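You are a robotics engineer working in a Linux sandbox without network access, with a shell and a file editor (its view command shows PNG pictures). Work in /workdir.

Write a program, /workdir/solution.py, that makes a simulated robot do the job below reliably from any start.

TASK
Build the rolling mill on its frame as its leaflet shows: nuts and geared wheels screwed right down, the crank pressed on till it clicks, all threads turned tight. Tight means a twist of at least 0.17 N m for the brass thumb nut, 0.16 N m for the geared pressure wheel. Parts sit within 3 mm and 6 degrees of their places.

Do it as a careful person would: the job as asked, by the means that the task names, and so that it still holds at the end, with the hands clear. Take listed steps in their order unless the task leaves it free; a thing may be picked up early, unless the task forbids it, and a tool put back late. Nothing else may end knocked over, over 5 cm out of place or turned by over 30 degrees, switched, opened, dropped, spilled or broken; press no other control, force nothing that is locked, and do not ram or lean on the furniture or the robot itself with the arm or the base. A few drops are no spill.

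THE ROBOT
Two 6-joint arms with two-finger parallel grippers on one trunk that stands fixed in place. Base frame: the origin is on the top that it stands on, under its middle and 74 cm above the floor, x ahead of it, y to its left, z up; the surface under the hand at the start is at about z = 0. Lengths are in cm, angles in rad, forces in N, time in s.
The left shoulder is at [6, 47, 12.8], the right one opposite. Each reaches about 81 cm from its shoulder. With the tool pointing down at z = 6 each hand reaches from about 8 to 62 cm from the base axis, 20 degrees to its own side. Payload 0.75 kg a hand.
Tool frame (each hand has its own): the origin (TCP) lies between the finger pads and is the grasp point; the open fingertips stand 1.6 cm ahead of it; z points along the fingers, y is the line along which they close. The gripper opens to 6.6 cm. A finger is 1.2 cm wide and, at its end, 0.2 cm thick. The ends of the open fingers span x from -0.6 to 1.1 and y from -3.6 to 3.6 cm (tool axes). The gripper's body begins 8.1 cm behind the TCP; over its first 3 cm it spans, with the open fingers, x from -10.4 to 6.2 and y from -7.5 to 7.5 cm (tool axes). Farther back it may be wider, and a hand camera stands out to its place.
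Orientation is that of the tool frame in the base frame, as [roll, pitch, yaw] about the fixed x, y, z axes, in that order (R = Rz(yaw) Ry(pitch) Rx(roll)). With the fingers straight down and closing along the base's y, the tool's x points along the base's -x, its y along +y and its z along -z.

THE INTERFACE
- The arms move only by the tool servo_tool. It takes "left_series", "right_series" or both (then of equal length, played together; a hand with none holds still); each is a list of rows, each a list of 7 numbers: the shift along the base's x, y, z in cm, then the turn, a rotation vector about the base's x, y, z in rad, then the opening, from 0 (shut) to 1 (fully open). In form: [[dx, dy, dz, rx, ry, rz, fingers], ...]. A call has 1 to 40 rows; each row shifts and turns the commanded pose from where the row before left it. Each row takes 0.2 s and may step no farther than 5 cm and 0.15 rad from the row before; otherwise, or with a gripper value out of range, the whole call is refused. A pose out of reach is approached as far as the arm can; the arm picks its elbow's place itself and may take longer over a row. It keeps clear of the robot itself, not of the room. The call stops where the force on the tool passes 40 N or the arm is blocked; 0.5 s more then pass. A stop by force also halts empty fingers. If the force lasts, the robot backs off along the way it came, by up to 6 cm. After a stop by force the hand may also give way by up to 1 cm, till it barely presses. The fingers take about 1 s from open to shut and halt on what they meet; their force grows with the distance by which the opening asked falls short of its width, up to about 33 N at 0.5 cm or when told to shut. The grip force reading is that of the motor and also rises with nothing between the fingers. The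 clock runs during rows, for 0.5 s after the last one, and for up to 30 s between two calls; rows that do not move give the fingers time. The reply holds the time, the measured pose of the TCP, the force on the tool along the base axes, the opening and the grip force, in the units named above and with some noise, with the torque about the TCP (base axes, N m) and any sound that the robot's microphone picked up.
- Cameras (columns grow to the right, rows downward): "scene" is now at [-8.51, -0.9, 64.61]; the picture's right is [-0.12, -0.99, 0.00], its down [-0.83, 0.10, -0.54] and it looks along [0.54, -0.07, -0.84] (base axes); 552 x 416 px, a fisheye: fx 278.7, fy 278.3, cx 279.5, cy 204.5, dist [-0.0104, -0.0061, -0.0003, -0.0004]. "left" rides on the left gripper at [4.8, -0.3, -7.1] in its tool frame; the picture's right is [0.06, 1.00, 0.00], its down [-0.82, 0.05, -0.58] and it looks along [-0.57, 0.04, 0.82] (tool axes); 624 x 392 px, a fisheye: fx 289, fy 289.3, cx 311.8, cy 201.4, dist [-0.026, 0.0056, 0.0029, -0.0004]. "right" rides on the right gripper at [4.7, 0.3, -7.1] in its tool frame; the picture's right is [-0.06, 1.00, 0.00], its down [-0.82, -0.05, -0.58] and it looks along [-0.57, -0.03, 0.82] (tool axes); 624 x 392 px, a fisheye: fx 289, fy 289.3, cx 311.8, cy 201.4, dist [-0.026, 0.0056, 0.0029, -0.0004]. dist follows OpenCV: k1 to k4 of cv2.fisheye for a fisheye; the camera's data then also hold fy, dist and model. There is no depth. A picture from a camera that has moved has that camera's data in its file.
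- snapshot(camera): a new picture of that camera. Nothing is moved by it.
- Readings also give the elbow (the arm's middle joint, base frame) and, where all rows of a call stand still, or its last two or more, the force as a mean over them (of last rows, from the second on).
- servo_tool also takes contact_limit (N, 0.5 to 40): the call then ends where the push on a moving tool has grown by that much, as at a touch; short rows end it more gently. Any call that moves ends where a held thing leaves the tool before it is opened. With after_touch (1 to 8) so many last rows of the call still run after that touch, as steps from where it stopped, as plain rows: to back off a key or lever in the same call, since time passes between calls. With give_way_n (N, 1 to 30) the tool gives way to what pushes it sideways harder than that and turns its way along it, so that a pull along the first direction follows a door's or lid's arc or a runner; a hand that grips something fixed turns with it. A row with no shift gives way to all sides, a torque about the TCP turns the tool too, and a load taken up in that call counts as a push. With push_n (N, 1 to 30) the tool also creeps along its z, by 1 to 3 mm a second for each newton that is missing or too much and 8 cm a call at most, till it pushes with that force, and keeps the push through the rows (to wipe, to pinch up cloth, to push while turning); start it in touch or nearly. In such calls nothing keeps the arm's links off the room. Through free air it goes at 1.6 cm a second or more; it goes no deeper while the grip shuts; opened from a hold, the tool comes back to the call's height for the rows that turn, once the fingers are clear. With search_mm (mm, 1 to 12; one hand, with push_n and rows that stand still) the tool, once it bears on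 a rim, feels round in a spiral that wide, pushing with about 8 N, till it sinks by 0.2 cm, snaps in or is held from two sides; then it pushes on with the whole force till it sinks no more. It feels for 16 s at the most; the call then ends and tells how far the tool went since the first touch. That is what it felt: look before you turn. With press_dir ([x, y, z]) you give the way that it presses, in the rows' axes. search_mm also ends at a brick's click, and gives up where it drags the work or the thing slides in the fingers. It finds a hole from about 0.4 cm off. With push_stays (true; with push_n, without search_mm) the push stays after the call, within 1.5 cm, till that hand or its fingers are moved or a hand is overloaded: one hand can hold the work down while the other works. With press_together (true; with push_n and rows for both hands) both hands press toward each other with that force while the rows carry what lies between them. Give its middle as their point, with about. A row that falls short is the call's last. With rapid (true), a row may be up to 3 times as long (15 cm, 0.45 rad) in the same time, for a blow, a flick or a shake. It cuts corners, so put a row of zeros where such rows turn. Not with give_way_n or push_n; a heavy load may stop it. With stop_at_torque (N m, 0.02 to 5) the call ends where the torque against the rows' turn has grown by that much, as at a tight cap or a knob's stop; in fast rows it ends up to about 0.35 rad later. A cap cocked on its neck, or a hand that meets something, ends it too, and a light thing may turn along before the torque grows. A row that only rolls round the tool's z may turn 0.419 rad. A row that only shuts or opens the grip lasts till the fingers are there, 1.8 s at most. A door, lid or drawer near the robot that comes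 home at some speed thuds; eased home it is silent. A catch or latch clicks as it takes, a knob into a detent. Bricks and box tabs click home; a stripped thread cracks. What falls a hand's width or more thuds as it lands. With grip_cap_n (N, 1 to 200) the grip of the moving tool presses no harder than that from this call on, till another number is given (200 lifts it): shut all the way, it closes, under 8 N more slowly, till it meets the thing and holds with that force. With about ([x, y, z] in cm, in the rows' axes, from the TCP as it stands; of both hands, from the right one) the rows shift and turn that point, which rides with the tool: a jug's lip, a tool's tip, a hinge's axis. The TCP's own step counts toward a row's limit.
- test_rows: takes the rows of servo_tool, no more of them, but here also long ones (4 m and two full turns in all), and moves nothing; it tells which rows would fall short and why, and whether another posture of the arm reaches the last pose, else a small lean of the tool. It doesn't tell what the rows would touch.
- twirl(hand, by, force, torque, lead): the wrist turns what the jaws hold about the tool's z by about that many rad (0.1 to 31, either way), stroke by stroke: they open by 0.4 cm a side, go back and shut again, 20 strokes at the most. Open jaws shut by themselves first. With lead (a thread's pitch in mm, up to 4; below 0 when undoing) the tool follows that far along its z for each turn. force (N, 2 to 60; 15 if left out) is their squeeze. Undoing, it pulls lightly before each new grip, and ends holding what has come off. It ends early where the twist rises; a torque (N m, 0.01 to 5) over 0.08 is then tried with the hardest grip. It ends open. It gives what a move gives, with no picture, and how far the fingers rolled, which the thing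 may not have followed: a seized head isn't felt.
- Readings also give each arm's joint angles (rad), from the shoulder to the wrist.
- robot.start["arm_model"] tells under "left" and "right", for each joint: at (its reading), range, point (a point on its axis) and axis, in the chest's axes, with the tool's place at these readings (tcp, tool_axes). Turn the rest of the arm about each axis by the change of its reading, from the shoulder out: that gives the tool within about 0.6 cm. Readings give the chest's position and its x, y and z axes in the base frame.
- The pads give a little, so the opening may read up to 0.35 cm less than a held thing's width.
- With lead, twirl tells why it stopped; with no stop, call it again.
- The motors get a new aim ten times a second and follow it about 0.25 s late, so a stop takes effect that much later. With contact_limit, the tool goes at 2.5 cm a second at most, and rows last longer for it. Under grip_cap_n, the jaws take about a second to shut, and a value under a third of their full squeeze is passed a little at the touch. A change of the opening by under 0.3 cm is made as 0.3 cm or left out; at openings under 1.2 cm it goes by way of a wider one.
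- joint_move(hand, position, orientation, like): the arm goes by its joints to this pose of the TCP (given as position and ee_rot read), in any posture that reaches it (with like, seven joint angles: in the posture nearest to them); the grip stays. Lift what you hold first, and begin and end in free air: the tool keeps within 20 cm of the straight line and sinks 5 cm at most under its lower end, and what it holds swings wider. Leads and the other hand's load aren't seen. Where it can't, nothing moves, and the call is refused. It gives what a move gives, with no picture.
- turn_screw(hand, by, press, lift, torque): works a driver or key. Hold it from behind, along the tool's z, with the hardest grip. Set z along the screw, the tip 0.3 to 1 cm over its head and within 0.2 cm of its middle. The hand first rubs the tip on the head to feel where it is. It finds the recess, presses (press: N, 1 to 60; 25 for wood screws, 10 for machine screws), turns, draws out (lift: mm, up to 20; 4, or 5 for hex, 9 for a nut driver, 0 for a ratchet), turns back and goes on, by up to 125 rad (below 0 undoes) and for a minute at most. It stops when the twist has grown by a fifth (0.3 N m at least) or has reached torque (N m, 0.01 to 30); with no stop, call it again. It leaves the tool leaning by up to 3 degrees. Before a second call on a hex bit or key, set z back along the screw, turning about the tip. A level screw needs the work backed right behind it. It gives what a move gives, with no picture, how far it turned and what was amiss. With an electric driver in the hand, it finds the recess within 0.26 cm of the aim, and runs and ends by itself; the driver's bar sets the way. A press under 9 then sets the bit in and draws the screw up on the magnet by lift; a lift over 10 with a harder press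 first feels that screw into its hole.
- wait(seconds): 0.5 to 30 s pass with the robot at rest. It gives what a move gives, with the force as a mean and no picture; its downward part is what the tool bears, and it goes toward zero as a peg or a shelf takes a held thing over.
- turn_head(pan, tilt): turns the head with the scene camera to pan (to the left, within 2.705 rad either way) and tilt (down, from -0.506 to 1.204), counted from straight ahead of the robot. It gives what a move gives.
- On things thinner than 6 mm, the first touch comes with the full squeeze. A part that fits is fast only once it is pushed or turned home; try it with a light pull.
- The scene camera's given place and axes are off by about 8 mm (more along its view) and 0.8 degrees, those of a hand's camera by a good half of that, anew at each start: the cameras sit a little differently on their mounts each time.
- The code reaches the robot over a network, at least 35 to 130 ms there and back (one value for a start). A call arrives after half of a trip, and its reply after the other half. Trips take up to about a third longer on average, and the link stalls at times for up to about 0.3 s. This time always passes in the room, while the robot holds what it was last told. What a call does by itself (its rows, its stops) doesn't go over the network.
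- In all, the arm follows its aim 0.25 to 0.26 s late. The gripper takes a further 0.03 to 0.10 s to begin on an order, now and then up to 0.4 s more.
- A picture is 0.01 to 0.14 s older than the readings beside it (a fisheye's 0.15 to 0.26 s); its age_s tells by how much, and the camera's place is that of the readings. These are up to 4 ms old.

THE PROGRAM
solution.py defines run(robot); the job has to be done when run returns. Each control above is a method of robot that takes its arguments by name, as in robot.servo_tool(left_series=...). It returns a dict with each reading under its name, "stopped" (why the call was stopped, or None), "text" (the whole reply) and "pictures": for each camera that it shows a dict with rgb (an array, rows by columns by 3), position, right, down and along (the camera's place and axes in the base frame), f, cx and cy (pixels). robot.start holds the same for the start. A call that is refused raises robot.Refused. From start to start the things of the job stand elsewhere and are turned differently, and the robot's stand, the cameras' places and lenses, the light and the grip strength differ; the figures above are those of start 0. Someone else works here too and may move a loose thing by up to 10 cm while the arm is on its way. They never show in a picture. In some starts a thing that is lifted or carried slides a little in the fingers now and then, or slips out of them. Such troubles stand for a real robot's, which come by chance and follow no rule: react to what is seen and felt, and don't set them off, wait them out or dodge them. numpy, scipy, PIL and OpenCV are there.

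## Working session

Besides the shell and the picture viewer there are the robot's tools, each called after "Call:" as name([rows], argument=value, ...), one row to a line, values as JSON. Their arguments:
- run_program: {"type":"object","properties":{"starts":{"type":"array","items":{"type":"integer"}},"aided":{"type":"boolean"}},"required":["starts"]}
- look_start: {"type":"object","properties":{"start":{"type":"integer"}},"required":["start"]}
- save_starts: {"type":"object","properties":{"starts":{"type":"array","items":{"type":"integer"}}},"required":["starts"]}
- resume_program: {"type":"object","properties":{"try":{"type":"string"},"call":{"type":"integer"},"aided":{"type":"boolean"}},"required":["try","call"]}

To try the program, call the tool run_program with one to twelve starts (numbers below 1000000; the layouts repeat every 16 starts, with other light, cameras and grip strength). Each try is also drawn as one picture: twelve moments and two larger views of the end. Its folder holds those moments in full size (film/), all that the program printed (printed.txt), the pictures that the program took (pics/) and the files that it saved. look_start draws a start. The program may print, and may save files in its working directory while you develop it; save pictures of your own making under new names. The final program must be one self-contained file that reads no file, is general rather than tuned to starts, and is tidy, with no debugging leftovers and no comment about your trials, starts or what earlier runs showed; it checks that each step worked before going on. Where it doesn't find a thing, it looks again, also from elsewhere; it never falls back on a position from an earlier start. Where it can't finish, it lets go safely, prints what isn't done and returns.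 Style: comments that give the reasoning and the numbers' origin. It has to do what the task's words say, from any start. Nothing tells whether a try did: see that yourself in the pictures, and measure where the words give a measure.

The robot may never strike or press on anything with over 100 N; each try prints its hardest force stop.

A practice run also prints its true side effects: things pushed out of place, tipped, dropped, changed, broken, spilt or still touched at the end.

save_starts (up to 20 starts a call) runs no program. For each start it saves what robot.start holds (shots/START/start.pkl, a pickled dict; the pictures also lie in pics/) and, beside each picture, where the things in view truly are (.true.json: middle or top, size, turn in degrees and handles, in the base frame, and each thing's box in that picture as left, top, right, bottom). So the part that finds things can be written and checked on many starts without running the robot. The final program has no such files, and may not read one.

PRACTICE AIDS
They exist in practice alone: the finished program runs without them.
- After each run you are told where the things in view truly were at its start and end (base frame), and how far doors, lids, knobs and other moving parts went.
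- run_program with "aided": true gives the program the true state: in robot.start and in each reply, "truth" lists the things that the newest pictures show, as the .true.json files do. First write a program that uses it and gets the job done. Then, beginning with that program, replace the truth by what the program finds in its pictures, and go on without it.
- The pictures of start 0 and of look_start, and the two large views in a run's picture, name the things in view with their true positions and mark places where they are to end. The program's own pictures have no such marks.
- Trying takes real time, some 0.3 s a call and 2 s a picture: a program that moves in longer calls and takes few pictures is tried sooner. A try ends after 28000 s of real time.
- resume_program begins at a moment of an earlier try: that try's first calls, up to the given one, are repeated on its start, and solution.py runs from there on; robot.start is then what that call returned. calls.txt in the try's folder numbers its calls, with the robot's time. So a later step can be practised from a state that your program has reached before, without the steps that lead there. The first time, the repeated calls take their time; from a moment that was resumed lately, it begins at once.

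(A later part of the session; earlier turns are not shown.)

```bash
cd /workdir/dev; wc -l src/*; cat build.py; cat src/f_cell.py
```

```text
   203 src/a_geom.py
   208 src/b_shape.py
   182 src/c_models.py
   364 src/d_fit.py
   306 src/e_arm.py
   304 src/f_cell.py
   284 src/g_hand.py
   312 src/h_job.py
  2163 total
import sys,glob,os
def build(extra=None,final=False,upto=None):
    out=[]
    for f in sorted(glob.glob('/workdir/dev/src/[a-z]_*.py')):
        if upto and os.path.basename(f)[0]>upto: continue
        L=[]
        for l in open(f).read().split('\n'):
            if l.endswith('# DEVHEAD'):
                if not final: L.append(open('/workdir/dev/devhead.py').read())
            elif l.endswith('# DEV'):
                if not final and not l.startswith('from '): L.append(l)
            else: L.append(l)
        out.append('\n'.join(L).strip('\n'))
    s='\n\n\n'.join(out)+'\n'
    for e in extra or []: s+='\n\n'+open(e).read()
    open('/workdir/solution.py','w').write(s);compile(s,'s','exec');print(len(s.split('\n')),'lines')
if __name__=='__main__':
    a=sys.argv[1:]
    build([x for x in a if x.endswith('.py')],'final' in a)
from e_arm import *  # DEV
# ------------------------------------------------------------------------------------------------
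# The workplace: what lies where, and how an arm gets about in it.
# ------------------------------------------------------------------------------------------------
# What is looked for: how many there are, at what height they stand, and the least quality of a fit
# that counts as a find (wrong places reach about 0.15).  Plain, bright things are looked for last,
# when the places of all others can be left out.
KIT = {"guard": (1, 0, 0.25), "tee": (1, 2.78, 0.25), "bridge": (1, 0, 0.22), "crank": (1, 0, 0.2),
       "rolls": (1, 0, 0.13), "holder": (1, 0, 0.27), "shoe": (2, 0, 0.2), "spacer": (2, 0, 0.2),
       "saddle": (2, 0, 0.2), "nut": (2, 0, 0.27), "wheel": (2, 0.2, 0.15), "guide": (1, 0, 0.2)}

# Room that the hands keep out of: the leaflet, which leans back behind the mat, and the next job
# along the bench, with its stepped rack, its own leaflet and the small things in front of it.
LEAFLET = (Shape([box(0, 9, -21.5, 21, 0, 31, "white")], gap=3), shift(20.3) @ turn(EY, 31))
PRINT = (LEAFLET[0], shift(-1.5) @ LEAFLET[1])      # left out of searches, for it pictures the parts
KEEP_OUT = [(LEAFLET[0].prisms, LEAFLET[1]),
            ([box(-5.5, 5, -52, -41.5, 0, 9, None), box(5, 12, -52, -41.5, 0, 14, None),
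              box(11.5, 15.3, -50, -42, 0, 22, None), box(19, 45, -90, -45, 0, 28, None),
              box(-16, 5, -60, -35, 0, 4, None)], np.eye(4))]
UNKNOWN = [([box(-99, 99, -99, 99, -99, STUD_TOP, None)], np.eye(4))]     # nothing loose is taller
ROBOT_FEET = [rod(6.5, 0, 8, None, -2, 0), rod(5, 0, 70, None, -3.5, 0)] + [rod(10, 0, 9, None, 6, s * 47) for s in SIGNS]

# The left hand's first pictures (the right hand's are mirrored): the point looked at, the bearing of
# the look, the fingers' lean out of the vertical, and the distance.  The close ones are for the frame.
SURVEY = [((-3, 24, 0), -90, 5, 38), ((-15, 12, 0), -125, 5, 37), ((0, 0, 8), -100, 15, 26), ((0, 0, 8), -55, 38, 30),
          ((5, 10, 0), -15, 12, 38), ((14, 22, 0), -65, 0, 37), ((12, 2, 0), -100, 5, 38)]
VIEW_CHANGES = sorted(itertools.product((0, 10, -10, 20, 30, 40), (0, 20, -20, 45, -45, 80, -80), (1, 1.15, 1.35, 1.7)),
                      key=lambda c: (c[0] / 15) ** 2 + (c[1] / 35) ** 2 + (c[2] - 1) ** 2 * 25)
HOLD_DOUBT = doubt(0.2, 0.08, 0.2, 1.5, 5, 1.5)
SLIP_DOUBTS = doubt(0.5, 0.03, 0.7, 0.5, 3, 0.5), doubt(0.3, 0.03, 0.3, 0.5, 12, 0.5)      # sliding, pivoting
LEAST_QUALITY = {piece: least for kind, (_, _, least) in KIT.items() for piece in (IN_CRADLE if kind == "rolls" else [kind])}
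LYING_DOUBT = doubt(0.5, 0.5, 0.2, 0.4, 0.4, 5)
TRAVEL_GAP = 2.2        # the tool strays up to about 1.2 cm from its path at speed


class Thing:
    """Something on the bench at X (None: not known). In a hand, `hold` is its pose in the tool's axes."""

    def __init__(self, kind, X=None):
        self.kind, self.shape, self.X, self.hold, self.fitted = kind, SHAPES[kind], X, None, False
        self.arm, self.grasp, self.clearness, self.missed_at, self.failed = None, None, 0.0, [], []

    @property
    def middle(self):
        return apply(self.X, self.shape.middle)

    def lose(self):
        self.missed_at.append(self.middle)
        self.X = None


class Cell:
    def __init__(self, robot):
        self.robot, self.arms = robot, [Arm(robot, side) for side in ("left", "right")]
        self.base = inv(self.see_frame())
        for arm in self.arms:
            arm.base = arm.told_base = self.base
        self.things = [Thing("frame", np.eye(4))] + [Thing(kind) for kind in IN_CRADLE] + [
            Thing(kind) for kind, (count, _, _) in KIT.items() for _ in range(count) if kind != "rolls"]
        self.parked = set()

    def see_frame(self):
        """The frame's pose in the robot's axes; if need be, seen with the hands aside and the head turned."""
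        picture = self.robot.start["pictures"]["scene"]
        for pan in (None, 0.0, 0.35, -0.35):
            if pan is not None:
                for arm in self.arms:
                    arm.follow(arm.paced([self.rest_posture(arm)], 0.5))
                self.robot.turn_head(pan=pan, tilt=1.0)
                picture = self.robot.snapshot(camera="scene")["pictures"]["scene"]
            fit = find_frame(View(picture, bench_colour(picture["rgb"])))
            if fit:
                return flat(*fit.X[:2, 3], yaw_of(fit.X))
        raise Missing("the mill's frame is not to be seen")

    def placed(self, *but):
        """(shape, pose) of all known things but those."""
        return [(t.shape, t.X) for t in self.things if t.X is not None and t not in but]

    def room(self, *but, beside=None, more=()):
        """What there is to keep clear of, without those things; with the arm `beside`, if given."""
        placed = [(shape.prisms, X) for shape, X in self.placed(*but)] + KEEP_OUT + [(ROBOT_FEET, self.base), *more]
        if beside:
            links = link_poses(beside.side, beside.q + beside.zeros)
            placed += [([box(-10.4, 6.2, -7.5, 7.5, -22, TIP, None)], beside.base @ links[6]),
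                       ([box(-4, 4, -4, 4, -3, FOREARM + 3, None)], beside.base @ links[2])]
        return Room(placed)

    def other(self, arm):
        return self.arms[arm is self.arms[0]]

    # ---- getting about ----

    def go(self, arm, goal, more=()):
        """Takes an arm to a posture through free air, with the other arm out of the way."""
        if not np.array_equal(goal, self.rest_posture(arm)):
            self.park(self.other(arm), more)
        self.parked.discard(arm)
        room = self.room(arm.held, beside=self.other(arm), more=more)
        for pace in (1, 0.35):      # friction alone can pass for a force of 40 N on a stretched arm
            way = self.find_way(arm, room, goal, 0.25) or self.find_way(arm, room, goal, 0.05)
            if not way:
                raise Trouble(f"the {arm.side} arm has no clear way")
            stopped = arm.follow(arm.paced(way, pace))["stopped"]
            if not stopped:
                return
        raise Trouble(f"the {arm.side} arm was {stopped}")

    @staticmethod
    def find_way(arm, room, goal, slope):
        """The corners of a short, clear way. Near its ends, the gap need only grow by `slope`."""
        ends, load = np.array([arm.q, goal]), arm.held and (arm.held.shape, arm.held.hold)
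        end_gaps, end_places = arm.gaps(room, ends, load=load), forward(arm.side, ends)[:, :3, 3]

        def are_clear(postures):
            way = np.linalg.norm(forward(arm.side, postures)[:, None, :3, 3] - end_places, axis=2)
            return arm.gaps(room, postures, load=load) > np.minimum((end_gaps + slope * way).min(1), TRAVEL_GAP) - 0.2

        @functools.cache
        def is_open(i, j):
            count = 3 + int(np.abs((nodes[j] - nodes[i]) * (45, 45, 35, 20, 20, 10)).max() / 1.5)
            postures = np.linspace(nodes[i], nodes[j], count)
            return are_clear(postures[1::5]).all() and are_clear(postures).all()

        vias = [arm.raised(q, up, aside) for q in (*ends, ends.mean(0)) for up in (4, 9, 15, 22)
                for aside in ((0, 0), (7, 0), (-7, 0), (0, 7), (0, -7))]
        vias = np.array([q for q in [*vias, *(arm.raised(ends.mean(0), 12) + 0.3 * SCATTER[:40])] if arm.slack(q) > -0.1])
        nodes = np.vstack([ends, vias[are_clear(vias)]])
        lengths = np.linalg.norm((nodes[:, None] - nodes) * (3, 3, 2, 1.5, 1.5, 1), axis=2) + 0.25
        while True:     # only the legs of the way that is shortest so far are checked
            before, way = dijkstra(lengths, indices=0, return_predecessors=True)[1], [1]
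            if before[1] < 0:
                return None
            while way[0]:
                way.insert(0, int(before[way[0]]))
            blocked = next((leg for leg in zip(way, way[1:]) if not is_open(*sorted(leg))), None)
            if blocked is None:
                log("go", arm.side, slope, len(way), is_open.cache_info().currsize, arm.tool(goal)[:3, 3])  # DEV
                return list(nodes[way[1:]])
            lengths[blocked] = lengths[blocked[::-1]] = math.inf

    @staticmethod
    def rest_posture(arm):
        return inverse(arm.side, shift(26, 38 * arm.sign, 33) @ turn(EZ, -50 * arm.sign) @ turn(EY, -8) @ DOWN)

    def park(self, arm, more=()):
        if arm not in self.parked:
            self.go(arm, self.rest_posture(arm), more)
            self.parked.add(arm)

    # ---- looking ----

    def look(self, arm):
        """A new picture from a hand, placed by the frame where enough of that shows."""
        view, thing = arm.picture(), arm.held
        if thing:
            self.see_held(arm, view)
            view.screens.append((thing.shape, inv(arm.mount) @ thing.hold))
        before = arm.mount
        view = arm.place_by_frame(view, self.placed(self.things[0], thing)) or view.placed(arm.tool() @ arm.mount)
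        if thing:
            thing.hold = arm.mount @ inv(before) @ thing.hold
            thing.X = arm.tool() @ thing.hold
        SEEN.append((len(self.robot.calls) - 1, view.T, arm.mount, arm.width, [(t.kind, t.X) for t in self.things]))  # DEV
        return view

    def see_held(self, arm, view):
        """Measures how a thing sits in the fingers. The pads leave it free to slide and to pivot."""
        thing, tool = arm.held, arm.tool()
        X, pads, others = tool @ thing.hold, tool @ shift(PAD_X, 0, 1), self.placed(thing)
        fit = Fit([view], thing.shape, X, HOLD_DOUBT, others, pads, reach=14)
        if fit.edges < max(0.3, 0.8 * thing.clearness):
            masked = [(view, view.open_pixels(others, within=11))]
            guesses = [guess for cover in SLIP_DOUBTS for guess in seek(masked, thing.kind, X, cover, pads, 4)[::8]]
            fits = [Fit([view], thing.shape, guess, HOLD_DOUBT, others, pads, reach=9) for guess in guesses]
            log("  held alternatives", fit.edges, *(f.edges for f in fits))  # DEV
            fit = max([fit] + [f for f in fits if f.evidence > 1.1 * fit.evidence], key=lambda f: f.evidence)
        log("held", thing.kind, fit.edges, fit.colour, fit.count, untwist(inv(pads) @ fit.X @ inv(X) @ pads) * DEG)  # DEV
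        thing.hold, thing.clearness = inv(tool) @ fit.X, fit.edges

    def aim(self, arm, target, bearing, lean, distance, more=()):
        """Brings a hand's camera to look at a point, as nearly in that way as it can; False if not."""
        room = self.room(arm.held, more=more)
        for more_lean, aside, farther in VIEW_CHANGES:
            R = turn(EZ, bearing + aside) @ turn(EY, -lean - more_lean) @ DOWN
            # The point is put 15 degrees off the picture's middle, away from the fingers.
            q = arm.joints(pose(target - apply(R @ arm.mount, distance * farther * vec(0, -0.26, 0.97))) @ R)
            if q is not None and arm.gaps(room, q)[0] > TRAVEL_GAP + 0.3:
                self.go(arm, q, more)
                return True
        return False

    def free_spots(self, but=()):
        """The spots on the bench, in front of the leaflet, where a loose thing could stand."""
        spots = grid(-38, 34, -42, 46, 0.6)
        on_bench = (apply(inv(self.base), spots)[:, 0] > -8) & (spots[:, 0] < np.where(np.abs(spots[:, 1]) < 21, 20, 34))
        return spots[on_bench & (self.room(*but).gaps(spots + 0.9 * EZ) > 0.85)]

    def survey(self):
        """Pictures from all round with each hand, to calibrate the arms and to find the parts."""
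        views = []
        for arm in self.arms[::-1]:
            own = []
            for (x, y, z), bearing, lean, distance in SURVEY:
                if self.aim(arm, vec(x, y * arm.sign, z), bearing * arm.sign, lean, distance, UNKNOWN):
                    own.append(arm.picture())
            views += self.calibrate(arm, own)
        self.find_parts(views)
        for x, y in itertools.product((-22, 14), (26, 0, -26)):
            arm = self.arms[int(y + inv(self.base)[1, 3] < 0)]
            if any(t.X is None for t in self.things) and self.aim(arm, vec(x, y, 0), -60 * arm.sign, -10, 33, UNKNOWN):
                views.append(self.look(arm))
                self.find_parts(views)

    @staticmethod
    def calibrate(arm, views):
        arm.white = set_white(views)
        arm.place_by_fingers(views)
        for view in sorted(views, key=lambda v: norm(v.T[:3, 3])):
            arm.place_by_frame(view, ())
        views = [arm.place_by_frame(view, ()) or view.placed(arm.tool(view.q) @ arm.mount) for view in views]
        if len(arm.sightings) < 4:
            raise Trouble(f"the {arm.side} camera can't make out the frame")
        arm.white = set_white(views)
        return views

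    def find_parts(self, views):
        """Looks in the views for each thing whose place is not known, standing as it was laid out."""
        masked = [(view, view.open_pixels([(SHAPES["frame"], np.eye(4)), PRINT])) for view in views]
        for tries, (kind, (_, height, least)) in itertools.product((9, 50), KIT.items()):
            pieces = IN_CRADLE if kind == "rolls" else {kind: np.eye(4)}
            if all(t.X is not None for t in self.things if t.kind in pieces):
                continue
            holder = [t for t in self.things if t.kind == "holder" and height > 0]
            guesses = search(masked, kind, shift(z=height), self.free_spots(holder), tries)[:3 + tries // 9]
            cover = doubt(0.5, 0.5, 0.3 if kind == "wheel" else 0.1, 0.2, 0.2, 5)
            fits = [Fit([view for view, _ in near], SHAPES[kind], X, cover, self.placed()) for _, X, near in guesses]
            log("find", kind, *(f"{g[0]:.2f}/{f.quality:.2f}({f.X[0, 3]:.0f},{f.X[1, 3]:.0f})" for g, f in zip(guesses, fits)))  # DEV
            for fit in sorted(fits, key=lambda f: -f.quality):
                twice = any(norm(t.X[:2, 3] - fit.X[:2, 3]) < 2.2 for t in self.things if t.kind == kind and t.X is not None)
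                for piece, X in pieces.items():
                    missing = [t for t in self.things if t.kind == piece and t.X is None]
                    if missing and fit.quality > least and not twice:
                        missing[0].X = fit.X @ X

    def find_again(self, thing, likely=()):
        """Looks for a thing that was moved or has fallen: round where it was last, then all over.

        `likely` are poses to try besides those in which it can lie on something level."""
        last = thing.missed_at[-1] * (1, 1, 0.3) if thing.missed_at else np.zeros(3)
        inward, views = math.degrees(math.atan2(-last[1], -last[0])), []
        rounds = [(16, [(last, inward + aside, 28) for aside in (0, 70, -70)]),
                  (26, [(last + apply(turn(EZ, a), -13 * EX), a, 26) for a in range(0, 360, 72)]),
                  (99, [(vec(x, y, 0), math.copysign(60, -y), 33) for y in (-30, -10, 10, 30) for x in (-20, -2, 16)])]
        for within, looks in rounds:
            for target, bearing, distance in looks:
                for arm in sorted(self.arms, key=lambda arm: norm(apply(arm.base, SHOULDER[arm.side]) - target)):
                    arm.opening = FULL_OPENING
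                    if self.aim(arm, target, bearing, -5, distance, UNKNOWN):
                        view = self.look(arm)
                        views.append((view, view.open_pixels([PRINT])))
                        break
            # What it stood in may have been moved with it.
            for stand in self.things:
                if stand.kind in ("cradle", "holder") and stand.X is not None and norm(stand.middle - last) < 10:
                    fit = self.best_fit(views, stand, stand.middle, 12, [stand.X])
                    stand.X = fit.X if fit else stand.X
            log("LOST", thing.kind, len(self.robot.calls), within)  # DEV
            LOST.append((self.things.index(thing), [s[0] for s in SEEN[-len(views):]], last, within, likely, dump_state(self)))  # DEV
            fit = self.best_fit(views, thing, last, within, likely)
            if fit:
                thing.X = fit.X
                return
        raise Missing(f"the {thing.kind} is nowhere to be seen")

    def best_fit(self, views, thing, middle, within, likely):
        """A thing's best fit in any way of lying, on the bench or on other things; None if it is poor."""
        kind, room, others = thing.kind, self.room(thing), self.placed(thing)
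        spots = grid(-40, 34, -46, 50, 0.6)
        spots = spots[np.linalg.norm((spots - middle)[:, :2], axis=1) < within]
        tops, things = spots.copy(), Room([(shape.prisms, X) for shape, X in others])
        for z in np.arange(0.3, 21, 0.5):
            tops[things.gaps(spots + z * EZ) < 0, 2] = z + 0.25
        spots = np.vstack([spots[tops[:, 2] < (3.2 if kind == "wheel" else 0.1)], tops[tops[:, 2] > 0]])
        guesses = sorted((guess for rest in RESTS[kind] for guess in search(views, kind, rest, spots, 6 + within // 4)),
                         key=lambda guess: -guess[0])
        fits = []
        for _, X, near in guesses[:6] + [(0, X, nearest_views(views, X[:3, 3], 3)) for X in likely]:
            pictures, about = [view for view, _ in near], X @ pose(thing.shape.middle)
            if near:
                # It may also lean on something. That has to fit better, as it has more freedom.
                cover = doubt(0.3, 0.3, 0.3, 12, 0.1 if "roll" in kind else 12, 12)
                fits += [(1, Fit(pictures, thing.shape, X, LYING_DOUBT, others)),
                         (0.87, Fit(pictures, thing.shape, seek(near[:3], kind, X, cover, about, 2)[0], cover / 4, others, about))]
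        log("  fits", *(f"{w * f.quality:.2f}({f.X[0, 3]:.0f},{f.X[1, 3]:.0f},{f.X[2, 3]:.0f} t{tilt_of(f.X):.0f} n{f.count:.0f})" for w, f in sorted(fits, key=lambda p: -p[0] * p[1].quality)[:5]))  # DEV

        def trust(fit):
            """Less where little of it shows or a close look has missed it; nothing inside other things."""
            buried = room.gaps(apply(fit.X, thing.shape.skin - 0.3 * thing.shape.skin_normal)) < -0.1
            misses = sum(norm(apply(fit.X, thing.shape.middle) - place) < 2 for place in thing.missed_at)
            return min(fit.count / 130, 1) * 0.85 ** misses * (buried.mean() < 0.3)

        found = {fit: share * fit.evidence for weight, fit in fits if (share := weight * trust(fit)) * fit.quality > LEAST_QUALITY[kind]}
        return max(found, key=found.get, default=None)
```

```bash
cd /workdir/dev; cat src/g_hand.py
```

```text
from f_cell import *  # DEV
# ------------------------------------------------------------------------------------------------
# Handling: how each part can be held, which hand takes it, and how it is taken up and set down.
# ------------------------------------------------------------------------------------------------
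ACROSS_X, ACROSS_Y, ACROSS_Z = [turn(EZ, 90), turn(EZ, -90)], [np.eye(4), turn(EZ, 180)], [turn(EX, 90), turn(EX, -90)]
ALL_ROUND = [turn(EZ, yaw) for yaw in range(0, 360, 30)]


def block_holds(z, height):
    return ([((0, 0, z), 0.55, 2.31, ACROSS_Y), ((0, 0, height / 2), 0.35, 2.31, ACROSS_Y)]
            + [((0, s, height / 2), 0.55, 3.97, ACROSS_X) for s in SIGNS]
            + [((1.3 * s, 0, height / 2), 0.4, height, ACROSS_Z) for s in SIGNS])


# Where the pads can go on each kind: the point, how far the tips reach beyond it, the width there
# and the lines along which they may close.  A part is fitted by its first; the others serve to
# stand it up again after a fall.
HOLDS = {
    "saddle": block_holds(1.15, 2.28), "spacer": block_holds(2.3, 3.64), "shoe": block_holds(1.65, 2.27),
    "drive roll": [((0, 0, 0), 0.7, 3.48, ACROSS_X)],
    "top roll": [((0, 0, 0), 0.7, 3.48, ACROSS_X)],
    "guard": [((0, -0.7, 11.9), 0.9, 5.18, ACROSS_X), ((0, -1.1, 7), 0.4, 5.18, ACROSS_X)]
    + [((2.4 * s, -1.17, 7), 0.7, 2.1, ACROSS_Y) for s in SIGNS],
    "guide": [((-0.3, 0, 9.1), 0.9, 4.78, ACROSS_Y), ((0, 0, 4.6), 0.6, 2.36, ACROSS_Y), ((0, 0, 4.6), 0.6, 2.18, ACROSS_X)],
    "bridge": [((0, 0, 0.75), 0.45, 3.6, ACROSS_X)]
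    + [((2.5 * u, HOUSING_Y * s, 0.7), 0.15, 2.4, ACROSS_Y) for u in SIGNS for s in SIGNS],
    "nut": [((0, 0, 0.9), 0.45, 2.27, ALL_ROUND)] + [((0, 0, z), 0.15, 2.27, ACROSS_X + ACROSS_Y) for z in (0.6, 0.95)],
    "wheel": [((0, 0, 5.15), 1.1, 5.66, ALL_ROUND), ((0, 0, 4.9), 0.3, 5.66, ACROSS_Y), ((0, 0, 2.8), 0.5, 0.96, ALL_ROUND)],
    "tee": [((0, 0, 6.1), 0.9, 1.38, ACROSS_Y), ((0, 0, 3.5), 0.4, 2.84, ALL_ROUND)],
    "crank": [((0, 0, 1.25), 0.6, 2.36, ACROSS_Y), ((0, 0, 1), 0.4, 2.0, ACROSS_Z),
              ((5.68, 0, 2.6), 0.15, 1.7, ACROSS_X + ACROSS_Y)],
}
THREADED = ("nut", "wheel")
# What gets turned is held on the tool's axis, and so, for room, are the rolls.
PAD_PLACE = {"nut": 0.0, "wheel": 0.0, "drive roll": 0.1, "top roll": 0.1}
WEIGHT = {"drive roll": 5, "top roll": 5}      # N, from the force readings; the others weigh about 1
LEAST_GAP, MOST_EASE = 0.15, 5.0        # cm between hand and room; degrees of lean to gain reach
APPROACH = 2.6                          # the fingers come the last so many cm along their own axis


class Grasp:
    """One way to hold a kind. T is the tool's pose in its axes; `rests` are those it allows."""

    def __init__(self, kind, hold, R, for_fitting):
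        point, depth, self.width, _ = hold
        self.T = pose(point) @ R @ DOWN @ shift(-(PAD_PLACE.get(kind, PAD_X) if for_fitting else PAD_X), 0, depth - TIP)
        self.point, self.for_fitting = vec(*point), for_fitting and (kind not in THREADED or tilt_of(R) < 1)
        self.wide, self.loose = min(self.width + 1.8, FULL_OPENING), min(self.width + 0.7, FULL_OPENING)
        self.hand = apply(self.T, np.vstack([Fingers(self.loose).hull(), HAND_BODY]))
        # The guard's pins show only from the side of its foot, the tee's lower end only from under its bar.
        x, _, z = apply(self.T, HAND_CAMERA)
        self.blind = {"guard": self.T[1, 0] < 0, "tee": z > 1.7 * abs(x)}.get(kind, False)
        self.rests = {i for i, rest in enumerate(RESTS[kind])
                      if (rest @ self.T)[2, 2] < -0.3 and apply(rest, self.hand)[:, 2].min() > LEAST_GAP}

    def as_held(self, hold):
        other = copy.copy(self)
        other.T = inv(hold)
        return other


@functools.cache
def grasps(kind):
    """Each hold with the fingers leant all round the line they close along, where the part lets them."""
    itself = Room([(SHAPES[kind].prisms, shift(z=50))])
    every = [Grasp(kind, hold, R @ turn(EY, lean), hold is HOLDS[kind][0])
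             for hold in HOLDS[kind] for R in hold[3] for lean in np.arange(-180, 180, 11.25)]
    return [grasp for grasp in every if grasp.rests and itself.gaps(grasp.hand + 50 * EZ).min() > 0.1]


def lean_of(T):
    """How far (degrees) a tool's fingers are from pointing straight down."""
    return 180 - tilt_of(T)


def best(efforts, count):
    return {way: efforts[way] for way in sorted(efforts, key=efforts.get)[:count] if efforts[way] < math.inf}


class Seat:
    """Where a part belongs. It goes there along its own -z and meets its place `entry` cm before.

    It is brought to `berth` (in its own axes, from that entry) first. It may be let go up to `drop`
    cm early, where it is guided and the fingers can't follow."""

    def __init__(self, name, kind, X, entry, drop=0.0, berth=(0, 0, 2.8)):
        self.name, self.kind, self.X, self.entry, self.drop, self.berth = name, kind, X, entry, drop, vec(*berth)
        self.poses = [X @ turn(EZ, yaw) for yaw in range(0, 360, max(int(TURN_PERIOD.get(kind, 360)), 30))]

    def misfit(self, X):
        """How far (cm) a part at X is out of this seat, and by how many degrees."""
        off, axis = inv(self.X) @ X, 1 if "roll" in self.kind else 2
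        if self.kind in (*THREADED, "tee", "crank") or axis == 1:    # these may stand at any turn
            return norm(off[:3, 3]), math.degrees(math.acos(min(off[axis, axis], 1)))
        return norm(off[:3, 3]), min(angle_between(X, Y) for Y in self.poses)

    def has(self, X):
        """Whether a part at X is in this seat, or on the thread or stub that will guide it there."""
        along = (inv(self.X) @ X)[2, 3].clip(0, self.entry) if self.kind in (*THREADED, "crank") else 0
        distance, angle = self.misfit(pose(-along * self.X[:3, 2]) @ X)
        return distance < 0.3 and angle < 6


class Handler(Cell):
    # ---- planning ----

    @staticmethod
    def effort(arm, room, poses, grasp, opening, leeway=0.0):
        """How awkward it is for an arm to have a thing at each of these poses in turn (inf: it can't)."""
        postures, ease, lean = [], 0.0, lean_of(poses[0] @ grasp.T)
        for X in poses if lean < 72 else ():
            T = arm.eased(X @ grasp.T, apply(X, grasp.point))
            ease = max(ease, angle_between(T, X @ grasp.T))
            postures.append(arm.joints(T) if ease < MOST_EASE + 10 * leeway else None)
            if postures[-1] is None:
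                return math.inf
        gap = arm.gaps(room, postures, opening).min() + leeway if postures else 0
        if gap < LEAST_GAP:
            return math.inf
        slack, stretch = min(map(arm.slack, postures)), max(0.75 - postures[0][2], 0)
        return ease / 3 + 0.1 / (slack + 0.05) + 3 * stretch + 0.15 / gap + 0.03 * postures[0][5] ** 2 + (lean / 30) ** 2

    @staticmethod
    def lift(room, thing, X):
        """How far a thing has to go straight up to be out of what it lies in; the tee sits on a peg."""
        heights, skin = np.arange(5 if thing.kind == "tee" else 3, 16), apply(X, thing.shape.skin[::5])
        gaps = room.gaps(skin + heights[:, None, None] * EZ).min(1)
        return heights[np.argmax(gaps > 0.7)]

    def bench_ways(self, thing, X, among=None):
        """The effort for each (arm, grasp) that can take the thing up at X, or set it down there."""
        room = self.room(thing)
        lifted = shift(z=self.lift(room, thing, X)) @ X
        return best({(arm, g): self.effort(arm, room, [X, lifted, pose(-APPROACH * (X @ g.T)[:3, 2]) @ X], g, g.wide)
                     for arm, g in among or itertools.product(self.arms, grasps(thing.kind))}, None)

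    def seat_effort(self, arm, room, seat, grasp, leeway=0.0):
        """The least effort with which a thing so held goes into its seat, and the pose that it takes."""
        return min(((self.effort(arm, room, [X @ shift(z=seat.drop), X @ shift(z=seat.entry + 0.7)], grasp, grasp.loose, leeway), X)
                    for X in seat.poses), key=lambda pair: pair[0])

    def plan(self, thing, seat):
        """The effort, arm and grasp for taking a thing up, and where it must first be set down again.

        Where no grasp suits both ends, the thing is laid where a suitable one can take it. Failing
        that, it is laid so that it can be turned into such a position next, and so on."""
        room, picks, kind = self.room(thing), self.bench_ways(thing, thing.X), thing.kind
        goals = best({(arm, g): 2 * self.seat_effort(arm, room, seat, g)[0] + 4 * g.blind
                      for arm in self.arms for g in grasps(kind) if g.for_fitting and 0 in g.rests}, None)
        picks = {way: effort + 3 * thing.failed.count(way) + 1.5 * (not way[1].for_fitting) for way, effort in picks.items()}
        log("plan", seat.name, "picks", len(picks), "ends", len(goals), "both", len(picks.keys() & goals.keys()))  # DEV
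        plans = [(picks[way] + goals[way], *way, None) for way in picks if way in goals]
        for steps in (1, 2, 3):
            if plans or not picks:
                break
            for i, rest in enumerate(RESTS[kind]):
                brings, takes = (best({way: effort + (lean_of(rest @ way[1].T) / 30) ** 2
                                       for way, effort in ways.items() if i in way[1].rests}, 12) for ways in (picks, goals))
                found = self.relays(thing, rest, brings, takes) if brings and takes else ()
                plans += [(20 * steps + effort, *more) for effort, *more in itertools.islice(found, 24)]
            rests = set().union(*(g.rests for _, g in goals))
            goals = {(arm, g): 0 for g in grasps(kind) for arm in self.arms if g.rests & rests}
        return min(plans, key=lambda p: p[0], default=None)

    def relays(self, thing, rest, brings, takes):
        """Places where one of the ways `brings` can lay a thing so that one of `takes` gets it."""
        for X in itertools.islice(self.clear_places(thing, rest), 320):
            puts = self.bench_ways(thing, X, brings)
            again = puts and self.bench_ways(thing, X, takes)
            if again:
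                way = min(puts, key=lambda w: brings[w] + puts[w])
                yield brings[way] + puts[way] + min(again[w] + takes[w] for w in again), *way, X

    def clear_places(self, thing, rest):
        """Poses on bare bench, 2.5 cm clear all round; first those that both arms reach well."""
        room, spots = self.room(thing), apply(self.base, grid(10, 44, -34, 34, 4))
        skin, middle = thing.shape.skin[::len(thing.shape.skin) // 60], apply(rest, thing.shape.middle)
        for spot in sorted(spots, key=lambda p: norm(p - apply(self.base, vec(18, 0, 0)))):
            for yaw in range(0, 360, 45):
                X = flat(*spot[:2], yaw) @ shift(*-middle[:2]) @ rest
                if room.gaps(np.maximum(apply(X, skin), (-99, -99, 2.6))).min() > 2.5:
                    yield X

    # ---- taking up and setting down ----

    def locate(self, arm, thing, anew=False):
        """Fits a thing in a new picture; with `anew`, other turns of it are tried as well."""
        view, others, shape = self.look(arm), self.placed(thing), thing.shape
        fit = Fit([view], shape, thing.X, LYING_DOUBT, others, reach=14)
        if anew:
            spot = apply(thing.X @ shape.core.T, (shape.core.lo + shape.core.hi) / 2) * (1, 1, 0)
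            for _, X, _ in search([(view, view.open_pixels())], thing.kind, thing.X, spot[None], 1):
                other = Fit([view], shape, X, LYING_DOUBT, others, reach=9)
                fit = other if other.quality > 1.2 * fit.quality else fit
        log("locate", thing.kind, fit.edges, fit.colour, fit.count, fit.X[:3, 3] - thing.X[:3, 3], angle_between(fit.X, thing.X))  # DEV
        if fit.quality < LEAST_QUALITY[thing.kind] and fit.edges < 0.35:     # glare can hide its colour
            thing.lose()
            raise Trouble(f"the {thing.kind} is not where it was")
        thing.X = fit.X

    @staticmethod
    def glide(arm, T, step=0.6, **options):
        """Takes the tool straight to T, with the lean that its reach calls for."""
        pivot = (T @ (arm.held.hold if arm.held else shift(z=TIP)))[:3, 3]
        T = arm.eased(T, pivot)
        short = norm(T[:3, 3] - arm.tool()[:3, 3]) < 2 and angle_between(T, arm.tool()) < 4
        return arm.follow(arm.nudge(T, pivot, step) if short else arm.line(T, step), **options)

    def pick(self, arm, thing, grasp):
        """Takes a thing up and measures how it is held. False if it lay otherwise than was thought."""
        before, room, arm.opening = thing.X, self.room(), FULL_OPENING
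        q = arm.joints(arm.eased(before @ grasp.T, apply(before, grasp.point)))
        back = -forward(arm.side, q)[:3, 2]
        stands = [arm.raised(q, far * back[2], far * back[:2]) for far in (7.5, 5, APPROACH)]
        self.go(arm, stands[np.minimum(arm.gaps(room, stands, FULL_OPENING), 0.8).argmax()])
        self.locate(arm, thing, anew=True)
        if norm(thing.X[:3, 3] - before[:3, 3]) > 1.2 or angle_between(thing.X, before) > 12:
            return False
        arm.opening = grasp.wide
        self.glide(arm, thing.X @ grasp.T @ shift(z=-APPROACH), 1.2)
        self.locate(arm, thing)
        T = thing.X @ grasp.T
        for _ in range(3):
            self.glide(arm, T)
            off = apply(inv(T) @ arm.tool(), TIP * EZ) - TIP * EZ
            log("pick error", off)  # DEV
            if norm(off[:2]) < 0.22 and -0.25 < off[2] < 0.6:
                break
        arm.grip(0, grip_cap_n=200)
        log("grip", arm.width, grasp.width, arm.reply[arm.side + "_finger_force"])  # DEV
        # The pads give, and they sink in between a gear's teeth.
        if not 0.85 * grasp.width - 0.3 < arm.width < grasp.width + 0.25:
            width = arm.width
            self.release(arm, grasp.wide, -4 * T[:3, 2])
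            raise Trouble(f"the fingers shut to {width:.1f} cm on the {thing.kind}, which is {grasp.width} cm wide")
        off = untwist(inv(arm.tool() @ shift(z=1)) @ T @ shift(z=1)) * (1, 0, 1, 0, 1, 0)      # the pads take out the rest
        up = self.lift(self.room(thing), thing, thing.X)
        thing.hold = shift(z=1) @ twist(off) @ shift(z=-1) @ inv(grasp.T)
        thing.arm, thing.grasp, thing.clearness, arm.held = arm, grasp, 0.0, thing
        arm.bear(WEIGHT.get(thing.kind, 1))
        self.glide(arm, shift(z=up) @ T, 1.0)
        log("lifted", up, arm.tool()[:3, 3] - T[:3, 3], arm.reply[arm.side + "_force"])  # DEV
        self.look(arm)
        return True

    def carry(self, arm, X):
        """Brings the held thing to X through free air, and has a look there."""
        q = arm.joints(arm.eased(X @ inv(arm.held.hold), X[:3, 3]))
        if q is None:
            raise Trouble(f"the {arm.side} arm can't take the {arm.held.kind} there")
        self.go(arm, q)
        self.look(arm)

    def steer(self, arm, X, step=0.6, **options):
        """Takes the held thing straight to X; tells where it got to, in the axes of X."""
        self.glide(arm, X @ inv(arm.held.hold), step, **options)
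        log("steer", untwist(inv(X) @ arm.held.X) * DEG, arm.reply[arm.side + "_force"], arm.width)  # DEV
        return (inv(X) @ arm.held.X)[:3, 3]

    def release(self, arm, opening, away):
        """Opens the fingers and draws them off along the vector `away`."""
        arm.held = None
        arm.grip(opening)
        arm.bear(0)
        self.glide(arm, pose(away) @ arm.tool(), 1.0)

    def put(self, arm, X):
        thing = arm.held
        self.carry(arm, shift(z=2.5) @ X)
        self.steer(arm, shift(z=0.4) @ X)
        self.steer(arm, shift(z=-0.15) @ X, 0.2, free=False)
        thing.X = X
        self.release(arm, thing.grasp.wide, -4 * arm.tool()[:3, 2])

    def set_aside(self, arm):
        """Lays the held thing on the bench, upright if the way it now sits in the fingers allows."""
        thing = arm.held
        grasp, R = thing.grasp.as_held(thing.hold), DOWN @ pose(R=thing.hold[:3, :3])
        as_it_hangs = shift(z=-apply(R, thing.shape.p)[:, 2].min()) @ R
        for rest in RESTS[thing.kind] + [as_it_hangs, shift(z=1) @ as_it_hangs]:
            for X in itertools.islice(self.clear_places(thing, rest), 160 * (lean_of(rest @ grasp.T) < 55)):
                if self.bench_ways(thing, X, [(arm, grasp)]):
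                    return self.put(arm, X)
        raise Trouble(f"there is no place to lay the {thing.kind}")
```

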